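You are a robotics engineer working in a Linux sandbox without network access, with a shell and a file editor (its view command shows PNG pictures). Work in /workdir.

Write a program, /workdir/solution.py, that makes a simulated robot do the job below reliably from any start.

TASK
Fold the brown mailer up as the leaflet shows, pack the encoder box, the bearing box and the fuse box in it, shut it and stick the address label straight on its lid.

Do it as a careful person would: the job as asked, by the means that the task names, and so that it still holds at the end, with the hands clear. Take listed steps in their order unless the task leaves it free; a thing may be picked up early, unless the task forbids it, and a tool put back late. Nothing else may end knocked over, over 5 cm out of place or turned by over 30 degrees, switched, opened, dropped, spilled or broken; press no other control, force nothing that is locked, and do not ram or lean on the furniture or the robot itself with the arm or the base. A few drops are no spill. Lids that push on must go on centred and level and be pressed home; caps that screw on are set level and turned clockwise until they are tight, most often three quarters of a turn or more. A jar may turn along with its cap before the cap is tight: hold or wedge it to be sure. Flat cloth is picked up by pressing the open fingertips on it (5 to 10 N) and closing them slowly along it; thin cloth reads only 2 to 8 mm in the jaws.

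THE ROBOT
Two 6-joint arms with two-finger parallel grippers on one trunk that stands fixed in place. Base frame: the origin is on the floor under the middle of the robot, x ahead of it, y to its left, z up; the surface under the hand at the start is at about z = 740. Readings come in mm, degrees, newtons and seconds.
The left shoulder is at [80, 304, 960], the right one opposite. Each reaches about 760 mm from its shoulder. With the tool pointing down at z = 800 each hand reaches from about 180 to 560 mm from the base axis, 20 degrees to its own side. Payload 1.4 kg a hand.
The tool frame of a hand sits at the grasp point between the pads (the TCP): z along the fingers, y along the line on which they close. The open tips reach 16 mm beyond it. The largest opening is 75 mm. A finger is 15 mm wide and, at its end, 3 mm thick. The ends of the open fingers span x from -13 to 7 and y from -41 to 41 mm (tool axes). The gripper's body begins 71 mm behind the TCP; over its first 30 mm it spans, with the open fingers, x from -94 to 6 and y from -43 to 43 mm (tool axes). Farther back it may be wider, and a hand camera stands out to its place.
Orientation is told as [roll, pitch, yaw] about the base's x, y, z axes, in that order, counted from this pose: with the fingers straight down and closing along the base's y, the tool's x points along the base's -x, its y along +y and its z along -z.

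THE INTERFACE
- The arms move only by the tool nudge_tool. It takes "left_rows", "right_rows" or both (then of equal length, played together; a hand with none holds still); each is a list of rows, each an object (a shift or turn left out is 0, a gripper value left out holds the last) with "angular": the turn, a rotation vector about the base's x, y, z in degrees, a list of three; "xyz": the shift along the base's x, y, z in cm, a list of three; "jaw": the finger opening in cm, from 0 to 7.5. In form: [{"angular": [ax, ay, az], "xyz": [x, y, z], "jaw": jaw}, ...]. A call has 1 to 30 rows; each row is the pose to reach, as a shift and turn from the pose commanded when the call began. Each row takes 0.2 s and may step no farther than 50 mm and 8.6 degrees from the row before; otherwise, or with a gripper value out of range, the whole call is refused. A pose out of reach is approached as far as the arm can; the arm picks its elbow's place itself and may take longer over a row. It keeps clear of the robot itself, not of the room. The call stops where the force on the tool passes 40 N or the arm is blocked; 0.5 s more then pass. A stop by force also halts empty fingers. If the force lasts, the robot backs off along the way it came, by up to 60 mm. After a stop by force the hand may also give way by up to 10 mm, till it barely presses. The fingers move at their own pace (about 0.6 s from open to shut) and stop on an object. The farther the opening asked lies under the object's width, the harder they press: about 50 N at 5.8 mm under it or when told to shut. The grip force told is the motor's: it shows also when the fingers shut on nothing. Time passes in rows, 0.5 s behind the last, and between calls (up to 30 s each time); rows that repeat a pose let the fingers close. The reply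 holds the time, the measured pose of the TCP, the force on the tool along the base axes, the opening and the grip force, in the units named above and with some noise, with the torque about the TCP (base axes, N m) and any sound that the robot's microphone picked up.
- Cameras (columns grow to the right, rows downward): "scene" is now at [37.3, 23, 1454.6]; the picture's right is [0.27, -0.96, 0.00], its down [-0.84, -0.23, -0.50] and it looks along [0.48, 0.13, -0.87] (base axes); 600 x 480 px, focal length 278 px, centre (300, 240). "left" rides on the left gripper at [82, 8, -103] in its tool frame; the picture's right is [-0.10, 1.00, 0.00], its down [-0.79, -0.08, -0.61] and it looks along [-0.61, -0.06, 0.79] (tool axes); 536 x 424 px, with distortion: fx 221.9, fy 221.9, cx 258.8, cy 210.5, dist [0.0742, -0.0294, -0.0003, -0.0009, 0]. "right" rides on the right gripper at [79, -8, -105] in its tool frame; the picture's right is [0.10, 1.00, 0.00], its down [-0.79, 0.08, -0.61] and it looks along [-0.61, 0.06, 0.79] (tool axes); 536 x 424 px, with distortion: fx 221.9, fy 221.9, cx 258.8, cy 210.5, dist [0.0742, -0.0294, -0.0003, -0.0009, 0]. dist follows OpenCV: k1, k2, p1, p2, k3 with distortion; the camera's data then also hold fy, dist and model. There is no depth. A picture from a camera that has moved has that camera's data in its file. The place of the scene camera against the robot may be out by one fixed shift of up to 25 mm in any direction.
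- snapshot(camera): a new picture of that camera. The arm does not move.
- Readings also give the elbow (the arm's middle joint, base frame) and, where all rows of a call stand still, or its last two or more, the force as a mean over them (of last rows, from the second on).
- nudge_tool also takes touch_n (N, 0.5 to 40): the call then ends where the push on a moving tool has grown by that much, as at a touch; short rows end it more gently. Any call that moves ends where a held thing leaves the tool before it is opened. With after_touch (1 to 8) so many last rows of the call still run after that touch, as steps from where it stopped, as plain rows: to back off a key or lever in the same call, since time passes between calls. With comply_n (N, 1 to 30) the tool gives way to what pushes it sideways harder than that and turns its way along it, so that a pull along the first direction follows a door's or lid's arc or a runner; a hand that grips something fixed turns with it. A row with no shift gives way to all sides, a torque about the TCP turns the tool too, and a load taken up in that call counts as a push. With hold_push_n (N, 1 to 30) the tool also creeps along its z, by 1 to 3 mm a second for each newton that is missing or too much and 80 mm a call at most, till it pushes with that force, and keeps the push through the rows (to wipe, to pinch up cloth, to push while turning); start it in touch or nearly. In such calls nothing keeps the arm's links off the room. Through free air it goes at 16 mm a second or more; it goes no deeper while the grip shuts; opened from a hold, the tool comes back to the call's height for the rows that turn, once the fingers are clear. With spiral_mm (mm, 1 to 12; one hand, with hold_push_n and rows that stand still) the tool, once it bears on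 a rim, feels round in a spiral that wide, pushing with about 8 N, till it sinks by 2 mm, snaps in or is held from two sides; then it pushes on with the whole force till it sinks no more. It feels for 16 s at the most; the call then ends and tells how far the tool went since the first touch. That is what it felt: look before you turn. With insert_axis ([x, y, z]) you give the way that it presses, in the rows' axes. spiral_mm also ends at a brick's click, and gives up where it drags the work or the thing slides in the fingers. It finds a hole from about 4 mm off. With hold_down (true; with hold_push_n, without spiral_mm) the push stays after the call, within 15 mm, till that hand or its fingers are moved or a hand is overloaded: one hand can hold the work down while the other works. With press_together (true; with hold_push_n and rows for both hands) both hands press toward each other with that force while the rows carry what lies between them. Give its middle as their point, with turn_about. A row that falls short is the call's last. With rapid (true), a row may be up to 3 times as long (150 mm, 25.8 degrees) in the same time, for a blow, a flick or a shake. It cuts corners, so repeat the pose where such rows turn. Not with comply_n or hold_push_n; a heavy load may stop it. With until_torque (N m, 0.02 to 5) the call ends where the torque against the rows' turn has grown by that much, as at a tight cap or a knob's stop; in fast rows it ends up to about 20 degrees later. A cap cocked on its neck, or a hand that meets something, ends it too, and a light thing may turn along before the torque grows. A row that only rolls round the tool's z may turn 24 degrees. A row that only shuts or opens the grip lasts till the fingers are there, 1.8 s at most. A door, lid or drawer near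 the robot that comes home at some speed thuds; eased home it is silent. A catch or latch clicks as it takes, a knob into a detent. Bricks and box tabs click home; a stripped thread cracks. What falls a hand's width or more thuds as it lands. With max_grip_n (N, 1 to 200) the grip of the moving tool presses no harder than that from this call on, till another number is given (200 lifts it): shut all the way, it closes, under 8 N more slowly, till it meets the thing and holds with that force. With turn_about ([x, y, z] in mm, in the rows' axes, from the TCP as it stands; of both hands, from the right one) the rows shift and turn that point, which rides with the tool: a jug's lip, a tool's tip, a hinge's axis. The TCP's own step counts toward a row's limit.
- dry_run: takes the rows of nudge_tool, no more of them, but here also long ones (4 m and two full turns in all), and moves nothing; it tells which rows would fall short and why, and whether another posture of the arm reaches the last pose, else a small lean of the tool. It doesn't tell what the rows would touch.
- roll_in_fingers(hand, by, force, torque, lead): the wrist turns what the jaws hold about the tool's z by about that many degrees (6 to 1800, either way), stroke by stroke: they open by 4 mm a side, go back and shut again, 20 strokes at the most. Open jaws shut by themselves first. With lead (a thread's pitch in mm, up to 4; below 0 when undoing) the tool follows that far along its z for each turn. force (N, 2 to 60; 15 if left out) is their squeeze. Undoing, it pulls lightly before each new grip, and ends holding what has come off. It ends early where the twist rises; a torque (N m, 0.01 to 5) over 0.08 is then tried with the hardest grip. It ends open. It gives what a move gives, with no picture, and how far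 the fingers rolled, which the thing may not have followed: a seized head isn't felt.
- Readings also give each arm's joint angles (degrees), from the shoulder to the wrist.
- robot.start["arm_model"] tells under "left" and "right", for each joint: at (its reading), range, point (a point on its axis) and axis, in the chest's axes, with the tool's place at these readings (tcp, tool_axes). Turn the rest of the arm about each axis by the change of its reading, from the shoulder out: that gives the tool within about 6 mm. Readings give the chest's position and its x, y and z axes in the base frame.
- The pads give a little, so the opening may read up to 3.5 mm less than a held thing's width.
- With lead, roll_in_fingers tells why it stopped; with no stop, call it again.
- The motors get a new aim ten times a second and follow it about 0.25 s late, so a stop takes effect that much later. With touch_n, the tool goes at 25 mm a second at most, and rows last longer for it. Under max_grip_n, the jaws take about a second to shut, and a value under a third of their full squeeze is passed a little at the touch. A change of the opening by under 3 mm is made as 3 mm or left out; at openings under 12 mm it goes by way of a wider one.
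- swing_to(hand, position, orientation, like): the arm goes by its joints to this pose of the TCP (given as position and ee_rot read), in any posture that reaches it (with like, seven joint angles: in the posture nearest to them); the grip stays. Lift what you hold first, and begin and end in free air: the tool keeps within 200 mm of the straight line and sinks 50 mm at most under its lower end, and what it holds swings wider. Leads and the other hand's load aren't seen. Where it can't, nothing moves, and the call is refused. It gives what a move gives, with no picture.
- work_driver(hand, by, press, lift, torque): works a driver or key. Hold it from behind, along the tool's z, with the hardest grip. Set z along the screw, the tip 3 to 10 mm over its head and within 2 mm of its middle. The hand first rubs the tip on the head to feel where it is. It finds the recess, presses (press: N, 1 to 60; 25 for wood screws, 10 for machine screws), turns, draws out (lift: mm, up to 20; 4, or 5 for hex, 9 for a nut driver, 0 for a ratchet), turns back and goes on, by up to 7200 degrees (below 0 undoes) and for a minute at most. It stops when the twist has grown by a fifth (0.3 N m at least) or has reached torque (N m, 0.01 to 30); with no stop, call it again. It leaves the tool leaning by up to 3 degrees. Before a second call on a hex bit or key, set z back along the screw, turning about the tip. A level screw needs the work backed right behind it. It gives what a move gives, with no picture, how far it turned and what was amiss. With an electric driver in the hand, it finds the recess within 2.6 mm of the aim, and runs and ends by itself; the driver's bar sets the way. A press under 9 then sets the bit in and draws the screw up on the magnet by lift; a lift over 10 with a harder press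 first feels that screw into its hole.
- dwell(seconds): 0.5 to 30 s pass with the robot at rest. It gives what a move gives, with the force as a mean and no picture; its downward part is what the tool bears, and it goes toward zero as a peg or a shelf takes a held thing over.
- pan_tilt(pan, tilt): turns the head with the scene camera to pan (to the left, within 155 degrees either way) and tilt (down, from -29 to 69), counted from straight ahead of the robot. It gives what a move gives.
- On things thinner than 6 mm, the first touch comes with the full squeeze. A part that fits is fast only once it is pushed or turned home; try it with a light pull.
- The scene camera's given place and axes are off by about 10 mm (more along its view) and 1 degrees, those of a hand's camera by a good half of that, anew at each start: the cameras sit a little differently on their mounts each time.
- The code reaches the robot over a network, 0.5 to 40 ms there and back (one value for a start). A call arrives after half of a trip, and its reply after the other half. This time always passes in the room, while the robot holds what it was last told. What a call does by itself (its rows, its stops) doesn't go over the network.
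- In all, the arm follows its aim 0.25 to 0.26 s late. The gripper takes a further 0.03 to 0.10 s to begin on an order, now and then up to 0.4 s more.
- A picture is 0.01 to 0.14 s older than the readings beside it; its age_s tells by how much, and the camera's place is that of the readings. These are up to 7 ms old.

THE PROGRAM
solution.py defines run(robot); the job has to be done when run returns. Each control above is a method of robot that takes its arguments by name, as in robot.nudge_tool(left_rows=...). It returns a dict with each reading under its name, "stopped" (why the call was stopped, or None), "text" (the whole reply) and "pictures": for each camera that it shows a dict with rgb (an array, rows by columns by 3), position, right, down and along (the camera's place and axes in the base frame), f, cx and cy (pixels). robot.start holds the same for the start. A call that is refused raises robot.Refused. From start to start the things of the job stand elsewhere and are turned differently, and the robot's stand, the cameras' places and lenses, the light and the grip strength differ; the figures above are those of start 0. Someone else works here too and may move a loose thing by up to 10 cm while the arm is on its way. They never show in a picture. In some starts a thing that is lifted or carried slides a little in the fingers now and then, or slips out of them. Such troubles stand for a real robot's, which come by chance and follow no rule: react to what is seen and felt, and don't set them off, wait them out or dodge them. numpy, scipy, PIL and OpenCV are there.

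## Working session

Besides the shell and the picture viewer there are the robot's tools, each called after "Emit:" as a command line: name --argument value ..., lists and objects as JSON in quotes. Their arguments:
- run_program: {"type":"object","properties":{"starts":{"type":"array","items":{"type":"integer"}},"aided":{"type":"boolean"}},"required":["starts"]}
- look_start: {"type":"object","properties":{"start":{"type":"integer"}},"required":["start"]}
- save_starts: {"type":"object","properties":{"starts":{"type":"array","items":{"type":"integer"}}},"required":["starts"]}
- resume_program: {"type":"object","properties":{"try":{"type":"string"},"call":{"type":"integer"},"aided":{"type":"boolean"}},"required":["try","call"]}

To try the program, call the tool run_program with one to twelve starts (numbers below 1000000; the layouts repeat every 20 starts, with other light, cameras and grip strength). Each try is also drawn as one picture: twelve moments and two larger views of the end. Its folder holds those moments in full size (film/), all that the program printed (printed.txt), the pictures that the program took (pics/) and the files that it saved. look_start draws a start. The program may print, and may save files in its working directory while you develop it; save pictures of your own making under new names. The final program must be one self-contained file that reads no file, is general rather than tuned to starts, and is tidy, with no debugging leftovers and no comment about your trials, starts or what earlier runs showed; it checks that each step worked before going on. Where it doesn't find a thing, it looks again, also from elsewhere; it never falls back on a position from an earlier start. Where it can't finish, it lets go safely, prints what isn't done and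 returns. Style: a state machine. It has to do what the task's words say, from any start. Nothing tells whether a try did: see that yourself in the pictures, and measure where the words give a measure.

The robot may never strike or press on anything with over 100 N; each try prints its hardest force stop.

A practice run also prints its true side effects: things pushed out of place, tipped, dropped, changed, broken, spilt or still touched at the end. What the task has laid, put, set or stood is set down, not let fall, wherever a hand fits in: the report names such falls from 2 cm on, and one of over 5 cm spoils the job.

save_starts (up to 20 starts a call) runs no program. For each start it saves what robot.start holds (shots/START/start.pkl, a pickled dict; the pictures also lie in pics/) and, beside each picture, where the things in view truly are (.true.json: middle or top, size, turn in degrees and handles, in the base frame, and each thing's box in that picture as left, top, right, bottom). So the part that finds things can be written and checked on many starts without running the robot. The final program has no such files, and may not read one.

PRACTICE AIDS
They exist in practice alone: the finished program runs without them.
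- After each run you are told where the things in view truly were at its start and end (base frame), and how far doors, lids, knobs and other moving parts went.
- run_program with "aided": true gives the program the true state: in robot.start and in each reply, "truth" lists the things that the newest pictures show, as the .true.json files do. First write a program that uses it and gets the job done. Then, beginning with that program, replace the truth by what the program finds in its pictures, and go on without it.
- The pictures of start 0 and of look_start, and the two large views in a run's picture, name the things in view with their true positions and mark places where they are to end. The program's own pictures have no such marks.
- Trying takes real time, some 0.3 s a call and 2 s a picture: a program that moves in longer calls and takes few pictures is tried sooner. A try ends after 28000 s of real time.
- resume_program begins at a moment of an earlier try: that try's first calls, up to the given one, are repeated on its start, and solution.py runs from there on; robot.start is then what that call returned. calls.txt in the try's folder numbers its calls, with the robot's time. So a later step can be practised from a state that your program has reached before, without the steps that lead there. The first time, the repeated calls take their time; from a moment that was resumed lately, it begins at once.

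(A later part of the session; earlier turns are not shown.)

```bash
cd /workdir && cat src/g_scene.py; cat src/b_motion.py
```

```text
# ------------------------------------------------- the table and what is on it

CELL = 5.0
CELLS = np.stack(np.meshgrid(np.arange(0, 1100, CELL), np.arange(-1000, 1000, CELL), [0.0], indexing="ij"), -1)[:, :, 0]
GOODS = {"encoder box": (85, 52, 16), "bearing box": (75, 48, 16), "fuse box": (65, 42, 16)}
LABEL, FEEDER, FEEDER_BEHIND = (55, 72, 0), (120, 118, 75), 47.0
LABEL_LEVEL = TABLE + FEEDER[2]


def top_view(view, image, z):
    return sample(image.astype(np.float32), view.project(CELLS + Z * z), 0)


def cell_of(points):
    return tuple(np.clip(((points[..., i] - CELLS[0, 0, i]) / CELL + 0.5).astype(int), 0, CELLS.shape[i] - 1) for i in (0, 1))


def best_place(layers, step):
    """The place (x, y, yaw) at which the least of the layers' means is highest; a layer is a top view and points on it."""
    best = -np.inf, None
    for yaw in range(-180, 180, step):
        means = []
        for raster, points in layers:
            cells = np.round(points @ turn(Z * yaw)[:2, :2].T / CELL).astype(int)
            half = np.abs(cells).max()
            kernel = np.zeros((2 * half + 1,) * 2, np.float32)
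            kernel[tuple((cells + half).T)] = 1
            means.append(cv2.filter2D(raster, -1, kernel / kernel.sum(), borderType=cv2.BORDER_CONSTANT))
        score = np.min(means, 0)
        if score.max() > best[0]:
            best = score.max(), np.r_[CELLS.reshape(-1, 3)[score.argmax(), :2], yaw]
    return best


def patch(width, depth, centre=(0, 0)):
    return np.mgrid[-width / 2:width / 2:4, -depth / 2:depth / 2:4].reshape(2, -1).T + centre


class Block:
    """An upright cuboid; its pose is at the middle of its underside."""

    def __init__(self, size, place, level=TABLE):
        self.size, self.place, self.level = np.array(size, float), np.array(place, float), level
        self.pose = flat_pose(place[0], place[1], level, place[2])
        self.top = level + size[2]
        self.corners = self.pose((np.array(list(np.ndindex(2, 2, 2))) - [0.5, 0.5, 0]) * size)

    def gap(self, points):
        """How far points lie from it, seen from above."""
        beyond = np.abs((points - self.pose.p) @ self.pose.R[:, :2]) - self.size[:2] / 2
        return np.linalg.norm(np.maximum(beyond, 0), axis=-1) + np.minimum(beyond.max(-1), 0)

    def outline(self, view):
        return cv2.convexHull(view.project(self.corners).astype(np.float32))[:, 0]

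    def edge(self, view, contrast):
        """By how much the contrast drops along its outline, and the share of the outline that is in view."""
        corners = self.outline(view)
        sides = np.roll(corners, -1, 0) - corners
        points = (corners + sides * np.linspace(0.08, 0.92, 14)[:, None, None]).reshape(-1, 2)
        outward, lengths = np.tile(unit(sides[:, ::-1] * [1, -1] + 1e-9), (14, 1)), np.tile(np.linalg.norm(sides, axis=1), 14)
        weights = lengths * (sample(view.open, points, 0) == 1)
        drop = sample(contrast, points - 1.5 * outward, 0) - sample(contrast, points + 1.5 * outward, 0)
        return drop @ weights / (weights.sum() + 0.1 * lengths.sum()), weights.sum() / lengths.sum()

    def fitted(self, view, contrast, reach, ranging=True):
        """Moved to where its outline suits the picture best; from close by, its size tells its distance too."""
        best, sight = self, self.pose.p - view.pose.p
        ways = np.vstack([np.eye(4)[:3], np.insert(unit(sight), 2, 0) * 2])[:3 + (ranging and np.linalg.norm(sight) < 280)]
        for step in reach * 0.5 ** np.arange(6):
            blurred = cv2.GaussianBlur(contrast, (0, 0), 0.3 + step * view.f[0] / np.linalg.norm(sight) / 2)
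            for _ in range(4):
                tries = [best] + [Block(self.size, best.place + step * way[:3], best.level + step * way[3]) for way in np.r_[ways, -ways]]
                best = max(tries, key=lambda block: block.edge(view, blurred)[0] - (abs(block.level - self.level) > 18))
                if best is tries[0]:
                    break
        return best


def colourfulness(view, name):
    """How strongly each pixel shows a box's colour: yellow, blue or red. Table and card show none of them."""
    r, g, b = np.moveaxis(view.soft * (view.shade / view.light / (0.4 + 0.6 * view.shade))[..., None], -1, 0)
    yellow, red = (g - b) - 1.3 * np.abs(r - g), (r - g) - 0.8 * np.abs(g - b)
    excess = {"encoder box": 1.3 * yellow, "bearing box": 0.75 * (b - r) - 0.12 * (r + b) / 2, "fuse box": red}[name]
    return np.clip(excess * 5 - 0.15, 0, 1)


def find_box(view, name, near=None):
    """The box that a view shows best, or None; if it is expected somewhere, only near there and at that level."""
    size, contrast = GOODS[name], colourfulness(view, name) * view.open
    level, guesses = near.level if near else TABLE, [near.place] if near else []
    pixels = np.argwhere(contrast > 0.3)
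    blobs = cv2.connectedComponents(cv2.dilate((contrast > 0.3).astype(np.uint8), np.ones((3, 3))))[1][tuple(pixels.T)]
    ground = view.on_level(pixels[:, ::-1], level + 0.7 * size[2])[:, :2].astype(np.float32) if len(pixels) else None
    for blob in np.nonzero(np.bincount(blobs) > 25)[0]:
        own = blobs == blob
        around = (np.linalg.norm(ground - ground[own].mean(0), axis=1) < size[0]) & (np.bincount(blobs)[blobs] > 12)
        for middle, extent, yaw in {cv2.minAreaRect(ground[chosen]) for chosen in (own, own | around)}:
            if 35 < max(extent) < 1.5 * size[0] and (not near or np.linalg.norm(middle - near.place[:2]) < 160):
                guesses += [(*middle, yaw), (*middle, yaw + 90)]
    sticker = patch(0.55 * size[0], 0.55 * size[1]) @ np.eye(3)[:2] + Z * size[2]

    def merit(box):
        drop, seen = box.edge(view, contrast)
        white = sample(view.shade * (1 - contrast), view.project(box.pose(sticker)), 0)
        return drop * (seen > 0.55) * min(np.percentile(white, 75) / 0.6, 1)

    box = max((Block(size, guess, level).fitted(view, contrast, 6) for guess in guesses), key=merit, default=None)
    return box if box and merit(box) > 0.2 else None


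def find_label(view):
    """The label on its feeder, or None."""
    white = np.clip(3 * view.shade - 1.3, 0, 1) * (view.tint < -0.1) * view.open
    dark = (view.tint < -0.45) * (view.shade < 0.65) * view.open
    around = patch(FEEDER[0] - 14, FEEDER[1] - 14, (0, FEEDER_BEHIND))
    around = around[(np.abs(around) > np.array(LABEL[:2]) / 2 + 5).any(1)]
    score, place = best_place([(top_view(view, white, LABEL_LEVEL), patch(LABEL[0] - 4, LABEL[1] - 4)),
                               (top_view(view, dark, LABEL_LEVEL), around)], 6)
    return Block(LABEL, place, LABEL_LEVEL).fitted(view, np.clip(view.shade, 0.3, 0.9), 4, False) if score > 0.55 else None


def find_label_near(view, frame):
    """The pose of the label within the plane of a frame at which it is expected, or None."""
    view = view.at(frame.inv() * view.pose)
    white = np.clip(0.45 - view.tint, 0, 0.8) * np.clip(2.5 * view.shade - 0.5, 0, 1)
    white = cv2.morphologyEx(white, cv2.MORPH_CLOSE, np.ones((5, 5)))
    inner = patch(LABEL[0] - 6, LABEL[1] - 6) @ np.eye(3)[:2]
    filled = lambda label: sample(white, view.project(label.pose(inner)), 0).mean()
    tries = [Block(LABEL, place, 0) for place in np.mgrid[-24:25:4, -24:25:4, -24:25:8].reshape(3, -1).T]
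    label = max(tries, key=lambda label: filled(label) + label.edge(view, white)[0]).fitted(view, white, 4, False)
    return frame * label.pose if filled(label) > 0.45 and label.edge(view, white)[0] > 0.2 else None


def feeder_under(label):
    return Block(FEEDER, (*label.pose([0, FEEDER_BEHIND, 0])[:2], label.place[2]))


def find_blank(view):
    """The flat blank, or None."""
    card = np.clip(1.5 - 2 * np.abs(view.tint - 1), 0, 1) * (view.shade > 0.5) * view.open
    points = np.argwhere(PANEL_MAP[::8, ::8] >= 0)[:, ::-1] * 4.0 - 300
    score, place = best_place([(top_view(view, card, TABLE + CARD), points)], 6)
    return Mailer(place) if score > 0.5 else None


def signed_distance(mask):
    """For each cell, how far it lies outside the masked ones."""
    far = lambda cells: cv2.distanceTransform(cells.astype(np.uint8), cv2.DIST_L2, 5)
    return (np.where(mask, 0.5 - far(mask), far(~mask) - 0.5) * CELL).clip(-999, 999)


class Table:
    """The table's top and what stands on it, from a view of it all."""

    TALLEST = 300.0

    def __init__(self, view, blank, label, boxes):
        known = cv2.resize(blank.silhouette(view).astype(np.uint8), view.light.shape[::-1])
        for block in [label, feeder_under(label), *boxes.values()]:
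            cv2.fillConvexPoly(known, np.round(block.outline(view)).astype(np.int32), 1)
        known = np.maximum(cv2.dilate(known, np.ones((13, 13))), view.open < 1)
        tint = cv2.GaussianBlur(view.tint, (0, 0), 1)
        bare = top_view(view, (np.abs(tint) < 0.21) & (view.shade > 0.3) & (view.open == 1), TABLE) > 0.5
        labels = cv2.connectedComponents(cv2.morphologyEx(bare.astype(np.uint8), cv2.MORPH_OPEN, np.ones((4, 4))))[1]
        sizes = np.bincount(labels.ravel()) * (np.arange(labels.max() + 1) > 0)
        corners = cv2.boxPoints(cv2.minAreaRect(np.argwhere(sizes[labels] > 0.12 * sizes.max())[:, ::-1].astype(np.float32)))
        top = cv2.fillConvexPoly(np.zeros(bare.shape, np.uint8), np.round(corners).astype(np.int32), 1)
        self.inside = -signed_distance(top > 0)
        strange = (self.inside > 25) & ~bare & (top_view(view, known, TABLE) < 0.5)
        self.clutter = signed_distance(cv2.morphologyEx(strange.astype(np.uint8), cv2.MORPH_OPEN, np.ones((4, 4))) > 0)
        self.update(label, boxes)

    def update(self, label, boxes):
        """Notes where the label and the loose boxes are."""
        self.label, self.boxes = label, boxes
        self.layers = [(self.clutter, TABLE + self.TALLEST)]
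        for blocks in ([label, feeder_under(label)], list(boxes.values())):
            if blocks:
                gaps = [block.gap(CELLS) for block in blocks]
                self.layers.append((np.min(gaps, 0), max(block.top for block in blocks)))

    def support(self, points):
        """How far points lie inside the table's edge."""
        return self.inside[cell_of(points)]

    def clearance(self, points):
        """How far points keep off all that stands on the table, the mailer aside."""
        cells = cell_of(points)
        return np.min([np.maximum(gaps[cells], points[..., 2] - top) for gaps, top in self.layers], 0)

# -------------------------------------------------------------------- motion

PLAY = np.array([0.42, 0.6, 0.95, 1.27, 1.03, 0.82])     # degrees by which friction holds each joint back
PLAY_PER_LOAD = np.array([0.0, 0.1, 0.0, 0.0, 0.0, 0.0])
DROOP = np.array([0.0, -0.25, -0.08, 0.0, 0.0, 0.0])
STIFFNESS = np.array([80.0, 80, 80, 10, 10, 10])         # N m per radian
BACKLASH = np.array([0.18, 0.01, 0.0, 0.02, 0.06, 0.03])
FLEX = 0.07                                              # the links' give, as a share of the motors'
SAG = np.array([0.0, 0.06, 0.03, 0.35, 0.5, 0.1])        # degrees per N m of the arm's own weight
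MASSES = np.array([1.5, 1.0, 0.45, 0.4, 0.75])
MOST_STRAIN = 80.0                                       # mm by which a command may lie beyond what the hand touches
ROW_MM, ROW_DEG, MAX_ROWS = 48.0, 8.3, 30

# What calibration finds for each arm: joint offsets, the shift and turn of its root, those of its camera.
USUAL_ERRORS = np.r_[np.zeros(10), -0.93, np.zeros(7)]
ERROR_SPREAD = np.r_[1, 0.4, 0.4, 4, 2, 4, 15, 8, 8, 0.25, 0.25, 0.25, 5, 5, 5, 0.5, 0.5, 0.5]


class Trouble(Exception):
    """Something went wrong that looking again and trying anew may mend."""


class Step:
    """One row of a hand's path: true pose, opening (mm) and the force (N) to press with."""

    def __init__(self, pose, jaw=None, push=None):
        self.pose, self.jaw, self.push = pose, jaw, np.zeros(3) if push is None else push


class Arm:
    def __init__(self, side, reading):
        self.side = side
        self.link = Linkage(side)
        self.errors = USUAL_ERRORS.copy()
        self.read(reading)
        self.command = self.link.forward(self.q)
        self.mount = self.command.inv() * View(reading["pictures"][side]).pose
        self.white = np.ones(3)
        self.load = np.zeros((0, 3))        # points on what the hand carries, in its tool's axes
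        self.heading, self.stopped = np.zeros(6), False
        self.goal = self.pose
        self.jaw = self.width

    def read(self, reading):
        get = lambda name: reading[f"{self.side}_{name}"]
        self.q = self.link.inverse(Pose(get("position"), from_rpy(get("ee_rot"))))
        self.force = np.array(get("ft_force"))
        self.width = get("grip_width")
        self.squeeze = get("gripper_force")

    def weight(self, q):
        """The torque (N m) of the arm's own weight at each joint."""
        pose, points, axes = self.link.chain(q)
        centres = np.vstack([(points[1:5] + points[2:]) / 2, pose([-35, 0, -95])])
        torques = np.cross((centres - points[:, None]) / 1000, -9.81 * Z) @ axes[..., None]
        return np.triu(torques[..., 0], -1) @ MASSES

    def root(self, errors):
        R = turn(errors[9:12])
        return Pose(self.link.root + errors[6:9] - R @ self.link.root, R)

    def tool(self, joints, errors):
        return self.root(errors) * self.link.forward(joints + errors[:6])

    def camera(self, joints, errors):
        return self.tool(joints, errors) * self.mount.nudged(errors[12:])

    @property
    def joints(self):
        """The joint readings with what the gears and links give way."""
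        lead = self.link.inverse(self.command) - self.q
        return self.q + SAG * self.weight(self.q) - BACKLASH * np.clip(lead / PLAY, -1, 1) - FLEX * lead

    @property
    def pose(self):
        return self.tool(self.joints, self.errors)

    def joints_for(self, pose):
        q = self.link.inverse(self.root(self.errors).inv() * pose) - self.errors[:6]
        return q - SAG * self.weight(q)

    def margin(self, pose):
        """Degrees left to the nearest joint limit, for a pose or a stack of poses; below zero it is out of reach."""
        root = self.root(self.errors).inv()
        q = self.link.inverse(Pose(root(pose.p), root.R @ pose.R)) - self.errors[:6]
        return np.minimum(q - JOINT_MIN, JOINT_MAX - q).min(-1)

    def spare(self, pose):
        """Like the margin, with every five millimetres between the hand and the trunk counted as a degree."""
        return min(self.margin(pose), trunk_gap(self.link.forward(self.joints_for(pose))(BULK)) / 5)

    def solids(self):
        """The hand and the forearm as convex clouds of points."""
        pose, spine = self.pose, self.link.spine(self.q)
        cube = np.array([(x, y, z) for x in (-1, 1) for y in (-1, 1) for z in (-1, 1)]) * 42
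        links = [np.vstack([a + cube, b + cube]) for a, b in zip(spine, spine[1:])]
        return [pose(part) for part in hand_parts(round(self.width))] + links

    def commands(self, steps):
        """Poses to command so that the joints, held back by friction, follow the steps."""
        q, poses = self.q.copy(), []
        for step in steps:
            wanted = self.joints_for(step.pose)
            moving = np.abs(wanted - q) > 0.2
            self.heading = np.where(moving, np.sign(wanted - q), 0.7 * self.heading)
            q = np.where(moving, wanted, q)
            J = self.link.jacobian(wanted)
            torque = J.T @ step.push
            torque /= max(1, 1000 * np.linalg.norm(J @ (torque / STIFFNESS)) / MOST_STRAIN)
            play = PLAY + PLAY_PER_LOAD * np.abs(torque - self.weight(wanted))
            aim = wanted + DROOP + self.heading * BACKLASH + (1 + FLEX) * (self.heading * play + np.degrees(torque / STIFFNESS))
            poses.append(self.link.forward(np.clip(aim, JOINT_MIN + 0.5, JOINT_MAX - 0.5)))
        return poses


def line(start, end, mm=40.0, deg=7.0, jaw=None, push=None):
    """Steps along a straight line."""
    d = end.minus(start)
    n = int(max(1, np.ceil(np.linalg.norm(d[:3]) / mm), np.ceil(np.linalg.norm(d[3:]) / deg)))
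    return [Step(start.nudged(d * (i + 1) / n), jaw, push) for i in range(n)]


class Route:
    """The shortest way for a hand between two poses that keeps off the obstacles, by way of some trial poses."""

    MARGIN = 20.0

    def __init__(self, arm, start, end, width, end_width, obstacles, table):
        self.arm, self.obstacles, self.table = arm, obstacles, table
        self.ends = [(pose, w, min(self.gap(pose, w), self.MARGIN)) for pose, w in ((start, width), (end, end_width))]
        nodes = [start, end] + [pose for pose in self.trials(start, end) if self.gap(pose, max(width, end_width)) > 5]
        places, axes = np.array([n.p for n in nodes]), np.array([n.R for n in nodes])
        angles = np.degrees(np.arccos(np.clip((np.einsum("aij,bij->ab", axes, axes) - 1) / 2, -1, 1)))
        cost = np.hypot(np.linalg.norm(places - places[:, None], axis=-1), 4 * angles) + 30
        known = set()
        while True:
            before, path = dijkstra(cost, indices=0, return_predecessors=True)[1], [1]
            while path[0]:
                path.insert(0, before[path[0]])
            fresh = set(zip(path, path[1:])) - known
            if not fresh or len(known) > 400:
                break
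            for a, b in fresh:
                cost[a, b] += self.penalty(nodes[a], nodes[b], end_width if a else max(width, end_width * (b == 1)))
            known |= fresh
        self.poses = [nodes[i] for i in path]

    def trials(self, start, end):
        chance = np.random.default_rng(0)
        poses = [pose.shifted(way * far) for pose in (start, end) for way in (Z, -pose.R[:, 2]) for far in (45, 100, 170)]
        link = self.arm.link
        first, last = (np.clip(link.inverse(pose), JOINT_MIN, JOINT_MAX) for pose in (start, end))
        for share in chance.uniform(size=60):
            pose = Pose(start.toward(end, share).p + chance.normal(0, 90, 3), link.forward(first + share * (last - first)).R)
            pose.p[2] = chance.uniform(830, 1030)
            poses.append(pose.nudged(np.r_[0, 0, 0, chance.normal(0, 10, 3)]))
        return poses

    def gap(self, pose, width):
        """The least room around the hand, its load and the forearm; a joint near its limit counts as little room."""
        points, radii = self.obstacles[:, :3], self.obstacles[:, 3]
        spine = self.arm.link.spine(self.arm.link.inverse(pose))[1:]
        gaps = [segment_gap(a, b, points) - 36 for a, b in zip(spine, spine[1:])] + [hand_gap(pose, width, points)]
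        hand = pose(np.vstack(hand_parts(round(width)) + [self.arm.load]))
        if len(self.arm.load):
            gaps.append(cdist(pose(self.arm.load), points).min(0))
        return min((np.min(gaps, 0) - radii).min(), hand[:, 2].min() - TABLE - CARD, self.table.clearance(hand).min(),
                   trunk_gap(pose(BULK)) + self.MARGIN - 8, 5 * self.arm.margin(pose) + self.MARGIN)

    def penalty(self, a, b, width):
        for step in line(a, b, 20, 8)[::-1]:
            wanted = min([self.MARGIN] + [room + 0.2 * np.linalg.norm(step.pose.p - pose.p) for pose, _, room in self.ends])
            lack = wanted - 2 - self.gap(step.pose, width)
            if lack > 0:
                return 2000 + 100 * max(lack, *(wanted - self.gap(s.pose, width) for s in line(a, b, 45, 15)))
        return 0


class Rig:
    """Both arms, moved by true poses."""

    def __init__(self, robot):
        self.robot = robot
        self.arms = {side: Arm(side, robot.start) for side in SIDES}
        self.left, self.right = self.arms["left"], self.arms["right"]
        self.reply = robot.start
        self.mailer, self.table, self.clicks = None, None, 0
        self.white, self.head = np.ones(3), None        # the scene camera's colour of the table, and its true pose

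    def take(self, reply):
        self.reply = reply
        self.clicks += "heard: click" in reply["text"]
        for arm in self.arms.values():
            arm.read(reply)

    def play(self, paths, settle=0, **options):
        """Runs {arm: steps} together, the shorter path waiting at its end, then rests for some rows."""
        count = max(len(steps) for steps in paths.values()) + settle
        tracks = {}
        for arm, steps in paths.items():
            aims = list(zip(arm.commands(steps), (step.jaw for step in steps)))
            tracks[arm] = [(arm.command, None)] + aims + aims[-1:] * (count - len(steps))
            arm.goal = steps[-1].pose
        rows = []
        for i in range(count):
            gaps = [track[i + 1][0].minus(track[i][0]) for track in tracks.values()]
            parts = int(max(max(np.linalg.norm(g[:3]) / ROW_MM, np.linalg.norm(g[3:]) / ROW_DEG) for g in gaps)) + 1
            for k in range(1, parts + 1):
                rows.append({arm: (track[i][0].toward(track[i + 1][0], k / parts), track[i + 1][1])
                             for arm, track in tracks.items()})
        while rows:
            done = self.send(rows[:MAX_ROWS], options)
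            if not done:
                raise Trouble(f"a move was cut short ({self.reply['stopped'] or 'out of reach'})")
            rows = self.bridge(rows[done:])

    def bridge(self, rows):
        """The rows, led in from where the hands are commanded now."""
        if not rows:
            return rows
        gaps = [pose.minus(arm.command) for arm, (pose, _) in rows[0].items()]
        parts = int(max(max(np.linalg.norm(g[:3]) / ROW_MM, np.linalg.norm(g[3:]) / ROW_DEG) for g in gaps)) + 1
        return [{arm: (arm.command.toward(pose, k / parts), None) for arm, (pose, _) in rows[0].items()}
                for k in range(1, parts)] + rows

    def send(self, rows, options):
        """One call; returns how many rows are done, or 0 if it was stopped by anything but a giving grip."""
        arguments = dict(options)
        for arm in rows[0]:
            sent = arguments[f"{arm.side}_rows"] = []
            for row in rows:
                pose, jaw = row[arm]
                d = pose.minus(arm.command)
                sent.append({"xyz": (d[:3] / 10).tolist(), "angular": d[3:].tolist()})
                if jaw is not None:
                    sent[-1]["jaw"] = jaw / 10
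                    arm.jaw = jaw
        self.take(self.robot.nudge_tool(**arguments))
        stop = self.reply["stopped"] or ""
        whole = not stop and "short" not in self.reply["text"]
        gave = re.search(r"row (\d+).*left the tool", stop)
        for arm in self.arms.values() if stop else rows[0]:
            arm.command = rows[-1][arm][0] if whole else arm.link.forward(arm.q)
            arm.stopped |= not whole
            if not whole and not gave:
                arm.goal = arm.pose
        return len(rows) if whole else max(int(gave.group(1)) - 1, 1) if gave else 0

    def resync(self, arm):
        """After a stop the robot sets its own command: finds it again by rocking the joints in free air."""
        middle, misses = arm.link.inverse(arm.command), []
        for sway in (-2.5, 2.5):
            aim = middle + sway * np.array([0.5, -0.8, 1, -1, 1, 1])
            halfway = arm.command.toward(arm.link.forward(aim), 0.5)
            self.send([{arm: (pose, None)} for pose in [halfway] + [arm.link.forward(aim)] * 3], {})
            misses.append(arm.q + DROOP - aim)
        arm.command = arm.link.forward(aim + np.mean(misses, 0))
        arm.goal, arm.stopped = arm.pose, False

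    def go(self, arm, pose, settle=0, **how):
        self.play({arm: line(arm.goal, pose, **how)}, settle)

    def wait(self, seconds):
        self.take(self.robot.dwell(seconds=seconds))

    def expect(self, arm, least, most):
        """Checks by their opening that the fingers hold what they should."""
        if not least <= arm.width <= most:
            raise Trouble(f"the {arm.side} hand holds {arm.width:.0f} mm instead of {least:.0f} to {most:.0f}")

    def other(self, arm):
        return self.left if arm is self.right else self.right

    def obstacles(self, arm):
        """Points that a hand must keep off, each with a radius."""
        other = self.other(arm)
        spine = other.link.spine(other.q)
        links = np.vstack([np.linspace(a, b, 6) for a, b in zip(spine, spine[1:])])
        clouds = [(self.mailer.skin(), CARD / 2), (other.pose(hand_cloud(round(other.width))), 8), (links, 50)]
        return np.vstack([np.c_[cloud, np.full(len(cloud), radius)] for cloud, radius in clouds])

    def reach(self, arm, pose, jaw=None, settle=0):
        """Through free air to a pose."""
        width = arm.width if jaw is None else jaw
        ways = Route(arm, arm.goal, pose, arm.width, width, self.obstacles(arm), self.table).poses
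        steps = line(*ways[:2]) if len(ways) > 2 else []
        for a, b in list(zip(ways, ways[1:]))[len(ways) > 2:]:
            steps += [Step(a, jaw)] + line(a, b, jaw=jaw)
        self.play({arm: steps}, settle)

    def look(self, arm):
        """A picture from a hand's camera, placed by the calibration, with the arms masked out."""
        view = View(self.robot.snapshot(camera=arm.side)["pictures"][arm.side], arm.white)
        view.pose, view.joints = arm.camera(arm.joints, arm.errors), arm.joints
        for solid in arm.solids()[:3] + self.other(arm).solids():
            view.hide(solid, 5)
        return view

    def overview(self):
        """A picture from the scene camera, with the arms masked out."""
        view = View(self.robot.snapshot(camera="scene")["pictures"]["scene"], self.white)
        if self.head:
            view.pose, view.doubt = self.head, np.repeat([3, 0.25], 3)
        for solid in self.left.solids() + self.right.solids():
            view.hide(solid, 3 if self.head else 10)
        return view
```

```bash
cd /workdir && cat src/h_plan.py; cat src/dev.py
```

```text
# ------------------------------------------------------ where to look from

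SIGHT = unit([-0.3, 0, 0.95])       # in tool axes, the middle of what a hand's camera sees beyond the fingers
TILTS = np.mgrid[-40:41:8, -40:41:8, -30:31:30].reshape(3, -1).T
HAND = np.vstack(hand_parts(60))


def vantage(rig, arm, target, axes, distance):
    """The free pose nearest to the given tool axes and distance from which a hand's camera sees a point."""
    tries = [(tilt, far) for tilt in TILTS for far in (-30, 0, 40, 80, 130, 190)]
    tilts, fars = map(np.array, zip(*tries))
    R = Rotation.from_rotvec(tilts, degrees=True).as_matrix() @ axes
    places = target - R @ SIGHT * (distance + fars[:, None]) - R @ arm.mount.p
    cloud = lambda points: places[:, None] + np.einsum("nij,kj->nki", R, points)
    lack = (np.maximum(5 - arm.margin(Pose(places, R)), 0) + np.maximum(15 - trunk_gap(cloud(BULK)), 0)
            + np.maximum(35 - rig.table.clearance(cloud(HAND)).min(1), 0) + np.maximum(TABLE + 75 - places[:, 2], 0))
    cost = 50 * lack + np.linalg.norm(tilts * [1, 1, 0.5], axis=1) + np.abs(fars) / 4
    obstacles, rooms = rig.obstacles(arm), {}
    for i in np.argsort(cost)[:600]:
        rooms[i] = (hand_gap(Pose(places[i], R[i]), 75, obstacles[:, :3]) - obstacles[:, 3]).min() - 10 * lack[i]
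        if rooms[i] + 10 * lack[i] > 35:
            break
    best = max(rooms, key=lambda i: min(rooms[i], 35))
    return Pose(places[best], R[best])


def parked(arm):
    return Pose([255, -520 * arm.link.sign, 950], facing(35 * arm.link.sign, 0))


# ------------------------------------------------ where to put the mailer

GRID_STEP = np.array([15, 15, 10])
PLACES = np.mgrid[215:591:15, -210:271:15, -180:180:10].astype(float)
PLACES_SHAPE, PLACES = PLACES.shape[1:], PLACES.reshape(3, -1).T
HOPELESS, REGRIP = 8000.0, 300.0        # costs are reckoned in millimetres of way


def yielded(step):
    """Roughly the pose that has to be commanded for a step's push."""
    twist = np.cross(step.pose.R @ WRIST_TO_TCP / 1000, step.push) / STIFFNESS[-1]
    return step.pose.nudged(np.r_[2 * step.push + np.cross(twist, step.pose.R @ WRIST_TO_TCP), np.degrees(twist)])


def thinned(poses, mm, deg):
    kept = []
    for pose in poses:
        if not any(np.linalg.norm(pose.p - k.p) < mm and np.trace(pose.R.T @ k.R) > 1 + 2 * cosd(deg) for k in kept):
            kept.append(pose)
    return kept


class Sketch:
    """Stands in for the rig and only notes the steps that some work takes."""

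    class Hand:
        def __init__(self, side):
            self.side, self.steps, self.width = side, [], 0.0

    def __init__(self, work, mailer):
        self.left, self.right = self.Hand("left"), self.Hand("right")
        self.first, self.clicks = None, 0
        work(self, mailer)

    go, other = Rig.go, Rig.other

    def reach(self, arm, pose, jaw=None, settle=0):
        self.first = self.first or (arm.side, pose, jaw)
        self.play({arm: [Step(pose, jaw)]})

    def play(self, paths, settle=0, **options):
        for arm, steps in paths.items():
            for step in steps:
                arm.width = arm.width if step.jaw is None else step.jaw
                arm.steps.append(step)
            arm.pose = arm.goal = steps[-1].pose

    def wait(self, seconds):
        pass

    def expect(self, arm, least, most):
        pass


def placed(places, points):
    """Points of the mailer's frame for each of many places (x, y, yaw)."""
    c, s = cosd(places[:, 2:]), sind(places[:, 2:])
    x, y, z = np.asarray(points, float).T
    return np.stack([places[:, :1] + c * x - s * y, places[:, 1:2] + s * x + c * y, z + 0 * c], -1)


def at_origin(mailer):
    return Mailer((0, 0, 0), mailer.angles)


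def shortfall(value, wanted):
    """Nought where a value is as wanted, one where it is zero, and more below that."""
    return np.maximum(1 - value / wanted, 0) ** 2


def reach_left(arm, poses, places):
    """For each place of the mailer, the degrees that the arm has to spare over some poses in its frame."""
    spare = np.full(len(places), 30.0)
    turns = Rotation.from_euler("z", places[:, 2:], degrees=True).as_matrix()
    for pose in poses:
        live = np.nonzero(spare > 0)[0]
        margin = arm.margin(Pose(placed(places[live], [pose.p])[:, 0], turns[live] @ pose.R))
        spare[live] = np.min([spare[live], margin, 2 + trunk_gap(placed(places[live], pose(BULK))) / 2.5], 0)
    return spare


def shape_cost(table, mailer, places):
    """How badly the mailer suits each place: by coming near other things, the robot or the table's edge."""
    outline = at_origin(mailer).locate(CORNERS, CORNER_PANEL)
    points = placed(places, outline)
    shelf = np.minimum(np.maximum(points[..., 0] - 150, TABLE + 50 - points[..., 2]), points[..., 0] - 50)
    room = np.minimum(table.clearance(points), shelf).min(1)
    support = table.support(placed(places, [outline.mean(0), np.zeros(3)])).min(1)
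    return 1500 * (shortfall(room, 30) + shortfall(support - 30, 45))


def work_cost(rig, work, mailer, places):
    """How badly each place suits some work: for the arms' reach, the hands' room and the table's support."""
    sketch, cost = Sketch(work, at_origin(mailer)), np.zeros(len(places))
    for arm, steps in ((rig.left, sketch.left.steps), (rig.right, sketch.right.steps)):
        if steps:
            spare = reach_left(arm, thinned([yielded(step) for step in steps] + [step.pose for step in steps], 14, 6), places)
            cost += np.where(spare > 0, 1500 * shortfall(spare, 7), HOPELESS)
            live = places[cost < HOPELESS]
            cloud = np.vstack([pose(HAND) for pose in thinned([step.pose for step in steps], 30, 15)])
            room = rig.table.clearance(placed(live, cloud)).min(1)
            pressed = [step.pose(TIP) for step in steps if step.push[2] < -2 and step.pose(TIP)[2] < TABLE + 10] + [np.zeros(3)]
            support = rig.table.support(placed(live, pressed[::3] + pressed[-1:])).min(1)
            cost[cost < HOPELESS] += 1500 * (shortfall(room, 20) + shortfall(support, 25))
    return cost


# ---------------------------------------------------- getting it there

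class Drag:
    """Slides the flat blank under the closed fingers of both hands."""

    SPOTS = np.mgrid[-230:231:20, -110:271:20, 0:1].reshape(3, -1).T.astype(float)
    FORCE = 7.0

    def __init__(self, rig):
        self.rig = rig

    def works(self, places):
        return np.ones(len(places), bool)

    def spots(self, mailer):
        """Points well inside the panels that lie flat, and clear of those that don't."""
        flat = np.nonzero(mailer.axes[:, 2, 2] > cosd(4))[0]
        depth = cv2.distanceTransform(np.isin(PANEL_MAP, flat).astype(np.uint8), cv2.DIST_L2, 5) / 2
        spots = self.SPOTS[depth[tuple(((self.SPOTS[:, 1::-1] + 300) * 2).astype(int).T)] > 15]
        standing = at_origin(mailer).skin()
        standing = standing[standing[:, 2] > TABLE + 40]
        return spots[cdist(spots[:, :2], standing[:, :2]).min(1, initial=999) > 70] + Z * (TABLE + CARD)

    def tools(self, arm, tips):
        """The tool's poses over some points: as upright as the reach allows, for a leaning finger digs in when pushed."""
        out = (tips - arm.link.root) * [1, 1, 0]
        back = np.interp(np.linalg.norm(out, axis=-1, keepdims=True), (430, 520, 620), (0, 13, 36))
        R = Rotation.from_rotvec((np.cross(unit(out), Z) * back).reshape(-1, 3), degrees=True).as_matrix()
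        R = R.reshape(*tips.shape, 3) @ turn(X * 10 * arm.link.sign) @ FINGERS_DOWN
        return Pose(tips - R @ TIP, R)

    def choose(self, mailer, places):
        """For each hand the spot that suits a way best, or None."""
        spots, table, merits = self.spots(mailer), self.rig.table, []
        tracks = placed(places, spots)
        for arm in self.rig.arms.values():
            tools = self.tools(arm, tracks)
            cloud = lambda points: tools.p[..., None, :] + np.einsum("...ij,kj->...ki", tools.R, points)
            spare = [table.support(tracks) / 3 - 4, trunk_gap(cloud(BULK)) / 3, table.clearance(cloud(HAND)).min(-1) / 3 - 2]
            spare += [arm.margin(Pose(tools.p + Z * up, tools.R)) - 2 for up in (-15, 60)]
            merits.append(np.min(spare, (0, 1)).clip(None, 10))
        dx, dy = np.moveaxis(tracks[:, :, None, :2] - tracks[:, None, :, :2], -1, 0)
        apart = np.maximum(dy - 120, np.minimum(np.abs(dx) - 215, dy + 20)).min(0)
        merit = np.minimum(np.minimum(merits[0][:, None], merits[1]), apart / 8) + np.minimum(apart, 160) / 1000
        pair = np.unravel_index(merit.argmax(), merit.shape)
        if merit[pair] > 1:
            return dict(zip(self.rig.arms.values(), spots[list(pair)]))

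    def stroke(self, arm, track):
        """Steps along a piece of track, at the height at which the fingers feel the card."""
        felt = Z * (arm.pose.p[2] - track[0].p[2] - 1)
        return [Step(b.shifted(felt), push=self.FORCE * (0.55 * (b.p - a.p) / (np.linalg.norm(b.p - a.p) + 1) - Z))
                for a, b in zip(track, track[1:])]

    def slide(self, mailer, places):
        """Goes as much of the way as one setting of the fingers allows; returns the place reached, or None."""
        places = places[:1 + np.nonzero(np.abs(places[:, 2] - places[0, 2]) <= 62)[0].max()]
        while not (spots := self.choose(mailer, places)):
            if len(places) <= 2:
                return None
            places = places[:max(2, len(places) * 3 // 4)]
        rig, down = self.rig, -Z * self.FORCE
        tracks = {arm: [self.tools(arm, tip) for tip in placed(places, [spot])[:, 0]] for arm, spot in spots.items()}
        for arm, track in tracks.items():
            rig.reach(arm, track[0].shifted(35 * Z), 0)
        rig.play({arm: line(arm.goal, track[0].shifted(12 * Z)) + line(track[0].shifted(12 * Z), track[0], mm=6)
                  + [Step(track[0], push=down)] for arm, track in tracks.items()}, 1)
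        for first in range(0, len(places) - 1, 5):
            rig.play({arm: self.stroke(arm, track[first:first + 6]) for arm, track in tracks.items()})
        rig.play({arm: [Step(arm.pose, push=down)] * 2 + [Step(arm.pose)] + line(arm.pose, arm.pose.shifted(Z * 60))
                  for arm in tracks})
        return places[-1]


class WallGrip:
    """Slides the mailer by an upright wall."""

    def __init__(self, rig, arm, pose):
        self.rig, self.arm, self.pose, self.entry = rig, arm, pose, pose.shifted(50 * Z)

    def works(self, places):
        pose = self.pose.shifted(Z * (TABLE + CARD))
        good = reach_left(self.arm, [pose.shifted(-10 * Z), self.entry.shifted(Z * (TABLE + CARD))], places) > 5
        good[good] = self.rig.table.clearance(placed(places[good], pose(HAND))).min(1) > 15
        return good

    def take(self, mailer):
        take_wall(self.rig, self.arm, mailer.pose * self.pose)

    def leave(self, mailer):
        leave_wall(self.rig, self.arm)

    def slide(self, mailer, places):
        self.take(mailer)
        self.rig.play({self.arm: [Step(Mailer(place).pose * self.pose, push=-2 * Z) for place in places[1:]]}, 1)
        self.rig.expect(self.arm, 0.3, 14)
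        self.leave(Mailer(places[-1], mailer.angles))
        return places[-1]


class FrontPinch(WallGrip):
    """Slides the mailer by its leaning front wall, which stands upright meanwhile."""

    def __init__(self, rig, arm, camera_side):
        self.rig, self.arm, self.camera_side = rig, arm, camera_side
        bench, down = self.bench(Mailer((0, 0, 0))), -Z * (TABLE + CARD)
        self.pose, self.entry = bench.hand(ray(90) * 33, 0).shifted(down), bench.hand(ray(50) * 38, 10).shifted(down + 60 * Z)

    def bench(self, mailer):
        bench = Bench(self.rig, mailer, (-30, -HALF_DEPTH), -Y, self.camera_side * X)
        bench.arm = self.arm
        return bench

    def take(self, mailer):
        bench, angle = self.bench(mailer), mailer[FRONT]
        at = lambda angle, lean, width: bench.step(ray(angle) * 38, lean, jaw=width)
        bench.enter(at(angle, 10, 60), drop=60, jaw=60)
        bench.play([at(*row) for row in blend([(angle, 10, 60), (80, 10, 8), (80, 10, 0)], 4)], 2)
        bench.play([Step(at(a, 90 - a, 0).pose.shifted(-5 * Z), push=-3 * Z) for a in (83, 87, 90)])

    def leave(self, mailer):
        bench = self.bench(mailer)
        rows = blend([(90, 0, 0), (90, 0, 15), (80, 25, 15), (50, 70, 15)], 3)      # the wall's spring sets the mailer back
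        bench.play([bench.step(ray(a) * 33 - (short, 0), 0, jaw=width) for a, width, short in rows])
        bench.rise(70)


def grips_for(rig, mailer):
    """The ways in which the hands can move the mailer in its present shape."""
    locked = [s for s in (-1, 1) if mailer.locked(s)]
    both = [(arm, s) for arm in rig.arms.values() for s in (-1, 1)]
    if mailer["lid"] > 70:
        return []
    if len(locked) == 2 and mailer[FRONT] > 70:
        return [WallGrip(rig, arm, front_grip(s)) for arm, s in both]
    if locked:
        return [WallGrip(rig, arm, wall_grip(side, s)) for arm, s in both for side in locked]
    return [FrontPinch(rig, arm, s) for arm, s in both] if mailer[FRONT] > 32 else [Drag(rig)]


@functools.cache
def neighbours():
    """The pairs of neighbouring PLACES and the way between them."""
    index, pairs = np.arange(len(PLACES)).reshape(PLACES_SHAPE), []
    for offset in np.array(list(np.ndindex(3, 3, 3))[:13]) - 1:
        a, b = index.ravel(), np.roll(index, offset, (0, 1, 2)).ravel()
        near = (np.abs(PLACES[a, :2] - PLACES[b, :2]) <= GRID_STEP[:2]).all(1)
        pairs.append((a[near], b[near], np.full(near.sum(), np.linalg.norm(offset * [15, 15, 25]))))
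    return [np.concatenate(column) for column in zip(*pairs)]


def way_to(rig, mailer, goal_cost):
    """The cheapest way to a good place: its whole cost, the first grip and the places along which that leads."""
    grips, count, edges = grips_for(rig, mailer), len(PLACES), []
    if not grips:
        return np.inf, None, None
    a, b, length = neighbours()
    risk = shape_cost(rig.table, mailer, PLACES)
    for layer, grip in enumerate(grips, 1):
        good = grip.works(PLACES)
        both, nodes = good[a] & good[b], np.nonzero(good)[0]
        edges.append((a[both] + layer * count, b[both] + layer * count, (length * (1 + (risk[a] + risk[b]) / 300))[both]))
        edges.append((nodes, nodes + layer * count, np.full(len(nodes), REGRIP / 2)))
    rows, columns, weights = map(np.concatenate, zip(*edges))
    off = PLACES - mailer.place
    start = np.linalg.norm(np.c_[off[:, :2], wrap(off[:, 2])] / GRID_STEP, axis=1).argmin()
    graph = coo_matrix((weights, (rows, columns)), shape=(count * (len(grips) + 1),) * 2)
    far, before, _ = dijkstra(graph, False, start + count * np.arange(1, len(grips) + 1), True, min_only=True)
    total = far[:count] + goal_cost + risk + REGRIP / 2
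    if np.isinf(total.min()):
        return np.inf, None, None
    path = [total.argmin()]
    while before[path[0]] >= 0:
        path.insert(0, before[path[0]])
    held = np.array(path[:[node < count for node in path].index(True)])
    places = np.vstack([mailer.place, PLACES[held[len(held) > 1:] % count]])
    places[:, 2] = np.unwrap(places[:, 2], period=360)
    for _ in range(3):
        places[1:-1] = (places[:-2] + 2 * places[1:-1] + places[2:]) / 4
    return total.min(), grips[held[0] // count - 1], np.vstack([places[0], blend(places, 2)])

import pickle, os, glob, gzip, inspect, time, traceback, sys
np.set_printoptions(precision=1, suppress=True, linewidth=220)
def truth(o): return {t['name'].replace('brown mailer ',''):t for t in o.get('truth',[])}
SHORT={'front wall':'F','back wall':'B','lid':'Lid','tuck flap':'T'}
for s_ in SIDES:
    for a_,b_ in (('outer wall','o'),('wall top','t'),('inner wall','i'),('front ear','fe'),('back ear','be'),('lid wing','w')): SHORT[f'{s_} {a_}']=s_[0].upper()+b_
TRUE={('wall',-1):'front wall',('wall',1):'back wall','lid':'lid','tuck':'tuck flap'}
for s_,n_ in((-1,'left'),(1,'right')): TRUE.update({('outer',s_):n_+' outer wall',('top',s_):n_+' wall top',('inner',s_):n_+' inner wall',('ear',s_,-1):n_+' front ear',('ear',s_,1):n_+' back ear',('wing',s_):n_+' lid wing'})
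LOG=[None]; DEV=dict(stop=None,touch=False,abort=False,hook=None)
def log(*a):
    if LOG[0]: print(*a,file=LOG[0],flush=True)
def say(*a): print(*a); log(*a)
class Counting:
    def __init__(s,robot,n=0): s._r=robot; s.n=n; s.start=robot.start; s.Refused=robot.Refused; s.last=robot.start; s.T=truth(robot.start); s.clock=robot.start['clock']
    def __getattr__(s,name):
        f=getattr(s._r,name)
        def call(**k):
            s.n+=1
            try: o=f(**k)
            except s.Refused as e: log('   REFUSED',s.n,str(e)[:200]); raise
            s.last=o; s.T.update(truth(o)); s.clock=o.get('clock',s.clock)
            for ln in o['text'].split('\n'):
                if any(w in ln.lower() for w in('sound','click','thud','heard')): log('   SOUND',s.n,ln[:100])
                if 'short' in ln: log('   SHORT',s.n,ln[:160])
            if o.get('stopped'): log('   STOP',s.n,o['stopped'][:160])
            return o
        return call
def true_mailer(rig):
    t=rig.robot.T
    if 'brown mailer' not in t: return None
    m=t['brown mailer']; A=np.zeros(len(PANELS))
    for n,k in TRUE.items():
        if k in t: A[INDEX[n]]=t[k]['now']
    M=Mailer([*m['centre'][:2],m['yaw']],A); M.tilt=m['tilt']; return M
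def shape(m,old=None): return f'M{np.round(m.place)} '+(f't{m.tilt:.0f} ' if getattr(m,'tilt',0)>.9 else '')+' '.join(f'{SHORT[k]}={m[n]:.0f}' for n,k in TRUE.items() if abs(m[n]-(old[n] if old else 0))>.9)
class Pk(pickle.Pickler):
    def persistent_id(s,o):
        if isinstance(o,Counting): return 'ROBOT'
        return o.__name__ if isinstance(o,type) and globals().get(o.__name__) is o and o.__module__==Pose.__module__ else None
    def reducer_override(s,o):
        if isinstance(o,View):
            d={k:v for k,v in vars(o).items() if not(isinstance(v,np.ndarray) and v.size>999)}; d['mask']=np.packbits(o.open>0,axis=1) if hasattr(o,'open') else None
            return object.__new__,(View,),d
        if isinstance(o,np.ndarray) and o.shape==CELLS.shape[:2]: return np.asarray,(np.round(o).astype('i2').tolist(),'f4')
        return NotImplemented
class Unp(pickle.Unpickler):
    def persistent_load(s,n): return None if n=='ROBOT' else globals()[n]
def dump(o,f):
    with gzip.open(f,'wb',1) as h: Pk(h).dump(o)
def undump(f):
    try: return Unp(gzip.open(f,'rb')).load()
    except gzip.BadGzipFile: return Unp(open(f,'rb')).load()
def checkpoint(job,name):
    tr=job.troubles; job.troubles=None; _ck(job,name); job.troubles=tr
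def _ck(job,name):
    rig=job.rig; r=rig.robot; rig.reply={k:v for k,v in rig.reply.items() if k!='pictures'}; p=rig.reply
    dump((job,r.T),f'ck_{r.n}_{name}.pkl'); print(r.n,name,r.clock,*p['left_position'],*p['right_position'],file=open('cks.txt','a'))
def restore(robot):
    st=robot.start; best=None
    for f in sorted(glob.glob('/workdir/runs/*/cks.txt'),key=os.path.getmtime,reverse=True)[:40]:
        for ln in open(f):
            w=ln.split(); e=np.abs(np.array(w[3:],float)-np.r_[st['left_position'],st['right_position']]).max()+min(abs(st['clock']-float(w[2])),5)/3
            if best is None or e<best[0]-.1: best=e,os.path.dirname(f)+f'/ck_{w[0]}_{w[1]}.pkl',int(w[0])
    print('restored',best[1],round(best[0],1)); job,T=undump(best[1]); r=Counting(robot,best[2]); r.T={**T,**r.T}; job.rig.robot=r; job.rig.take(st); job.troubles=Job(r).troubles if 'left' in st.get('pictures',{}) and 'right' in st['pictures'] else (Trouble,r.Refused,ValueError,IndexError,cv2.error); job.tries.clear(); return job
_g=np.array([(u,v,-1.5) for u in np.arange(-243,244,5.) for v in np.arange(-119,276,5.)]); _o=PANEL_MAP[((_g[:,1]+300)*2).astype(int),((_g[:,0]+300)*2).astype(int)]
FINE,FINE_PANEL=np.vstack([_g[_o>=0],RIM]),np.r_[_o[_o>=0],RIM_PANEL]
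def touching(m,pose,w,lim=2):
    q=pose.inv()(m.locate(FINE,FINE_PANEL)); out=[]
    for nm,h in zip(('f-','f+','body','wrist','cam'),hand_faces(round(w))):
        d=(q@h[:,:3].T+h[:,3]).max(1)-1.5
        for i in np.unique(FINE_PANEL[d<lim]):
            k=np.nonzero(FINE_PANEL==i)[0]; k=k[d[k].argmin()]
            out.append(f"{nm}:{SHORT[TRUE[PANELS[i].name]] if i else 'floor'}{d[k]:.0f}"+(f"@{q[k].round().astype(int).tolist()}".replace(' ','') if nm[0]=='f' and q[k][2]<5 else ''))
    return ' '.join(out)
def wrapped(cls,name):
    def deco(f):
        old=getattr(cls,name); setattr(cls,name,lambda self,*a,**k:f(old,self,*a,**k))
    return deco
@wrapped(Rig,'play')
def _(old,rig,paths,settle=0,**k):
    f=sys._getframe(2)
    while f.f_code.co_name in('play','go','<lambda>','_'): f=f.f_back
    tag=f.f_code.co_name+('<'+f.f_back.f_code.co_name if f.f_code.co_name in('reach','press','let_go') else '')
    low=min(a.margin(s.pose) for a,st in paths.items() for s in st)
    try: old(rig,paths,settle,**k)
    finally:
        t=true_mailer(rig); m=rig.mailer
        if m:
            here=Mailer(m.place+(t.place-rig.t0.place),t.angles) if t and getattr(rig,'t0',None) else m
            shown=getattr(rig,'shown',None); changed=t and (shown is None or np.abs(np.r_[t.place-shown.place,t.angles-shown.angles]).max()>.95)
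            if not tag.startswith('reach') or changed or low<0:
                log(f' [{rig.robot.n}] {tag}: '+''.join(f'{a.side[0]}{here.pose.inv()(a.pose(TIP)).round().astype(int).tolist()} e{(a.pose.minus(a.goal)[:3]@m.pose.R).round().astype(int).tolist()} w{a.width:.1f} {"F"+str(a.force.round().astype(int).tolist())+" " if np.linalg.norm(a.force)>14 else ""}'.replace(', ',',') for a in paths)+(f'LOW{low:.0f} ' if low<0 else '')+(shape(t,shown) if changed else '')+(''.join(f' |{a.side[0]} '+touching(here,a.pose,a.width) for a in paths) if t else ''))
            if changed: rig.shown=t
@wrapped(Rig,'look')
def _(old,rig,arm):
    v=old(rig,arm); v.pic=f'{rig.robot.n}_{arm.side}'; v.white=arm.white; return v
@wrapped(Rig,'overview')
def _(old,rig):
    v=old(rig); v.pic=f'{rig.robot.n}_scene'; v.white=rig.white; return v
@wrapped(Rig,'resync')
def _(old,rig,arm):
    old(rig,arm); log('   resync',arm.side)
@wrapped(Route,'__init__')
def _(old,r,arm,start,end,w,w2,*a):
    old(r,arm,start,end,w,w2,*a); p=[r.penalty(x,y,w2 if i else w) for i,(x,y) in enumerate(zip(r.poses,r.poses[1:]))]
    if max(p)>0 or r.ends[1][2]<0: log('   ROUTE',arm.side,'penalty',np.round(p),'ends',np.round([e[2] for e in r.ends]))
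@wrapped(Job,'fitted')
def _(old,job,views,guesses,spreads,shift=3.0):
    rig=job.rig; t=true_mailer(rig); dump((views,guesses,spreads,shift,t),f'fit_{rig.robot.n}.pkl'); fit=old(job,views,guesses,spreads,shift); m=fit.mailer
    if t:
        d=m.place-t.place; d[2]=wrap(d[2]); rig.t0=Mailer(t.place+0,t.angles); rig.t0.place[2]=m.place[2]-d[2]; rig.t0.place[2]=t.place[2]
        log(f' [{rig.robot.n}] SEE {len(views)}v {fit.agreeing}/{fit.expected} d{d} '+' '.join(f'{SHORT[k]}={m[n]:.0f}/{t[n]:.0f}'+'!'*int(abs(m[n]-t[n])>4) for n,k in TRUE.items() if abs(m[n]-t[n])>2 or (n in spreads and spreads[n]>5)))
    else: log(f' [{rig.robot.n}] SEE {len(views)}v {fit.agreeing}/{fit.expected} {shape(m)}')
    return fit
@wrapped(Job,'still_there')
def _(old,job,arm):
    r=old(job,arm); t=true_mailer(job.rig); d=t and job.rig.mailer.place-t.place; log(f' [{job.rig.robot.n}] GLANCE {r} d{d}'); return r
@wrapped(Job,'sight_blank')
def _(old,job):
    old(job); t=true_mailer(job.rig); log('   cal',len(job.sightings),'blank',job.rig.mailer.place,t and t.place)
    for a in job.rig.arms.values(): log('   ',a.errors)
_way=way_to
def way_to(rig,m,goal):
    c,g,p=_way(rig,m,goal); log(f'   WAY cost {c:.0f} best goal {goal.min():.0f}@{PLACES[goal.argmin()]}',g and (type(g).__name__,getattr(g,'arm',rig.left).side,getattr(g,'pose',Pose()).p),g and p[-1]); return c,g,p
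_fb=find_box
def find_box(view,name,near=None):
    b=_fb(view,name,near)
    if 'scene' not in getattr(view,'pic','scene') and JOB:
        t=JOB[0].rig.robot.T.get(name); log('   box',view.pic,name,b and (b.place,round(b.level)),t and (t['centre'],t['yaw'],t['tilt']))
    return b
JOB=[]
for _n in [n for n in STATES]:
    def _mk(n):
        @wrapped(Job,n)
        def _(old,job):
            name=n+(str(job.fold_number) if n=='fold' else str(len(job.packed)) if n=='pack' else ''); r=job.rig.robot
            if r.n: checkpoint(job,name)
            t=true_mailer(job.rig); log(f'== {name} {FOLDS[job.fold_number].name if n=="fold" else ""} call {r.n} t={r.clock:.0f} real={time.time()-T0[0]:.0f} {t and shape(t)}')
            if DEV['stop'] and name==DEV['stop']: raise SystemExit
            try: return old(job)
            except job.troubles as e:
                log('!! TROUBLE',name,str(e)[:120])
                if not isinstance(e,(Trouble,r.Refused)): say(traceback.format_exc()[-700:])
                if DEV['abort']: print('TROUBLE',name,e); raise SystemExit
                raise
    _mk(_n)
T0=[0]
def run(robot):
    LOG[0]=open('log.txt','w'); T0[0]=time.time()
    job=Job(Counting(robot)) if robot.start['clock']==0 else restore(robot); JOB.append(job)
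    try:
        if DEV['hook']: DEV['hook'](job)
        job.run()
    except SystemExit: pass
    except Exception: say(traceback.format_exc()[-900:])
    t=true_mailer(job.rig); say('END',job.state,job.fold_number,len(job.packed),f't={job.rig.robot.clock:.0f}',t and shape(t))
```

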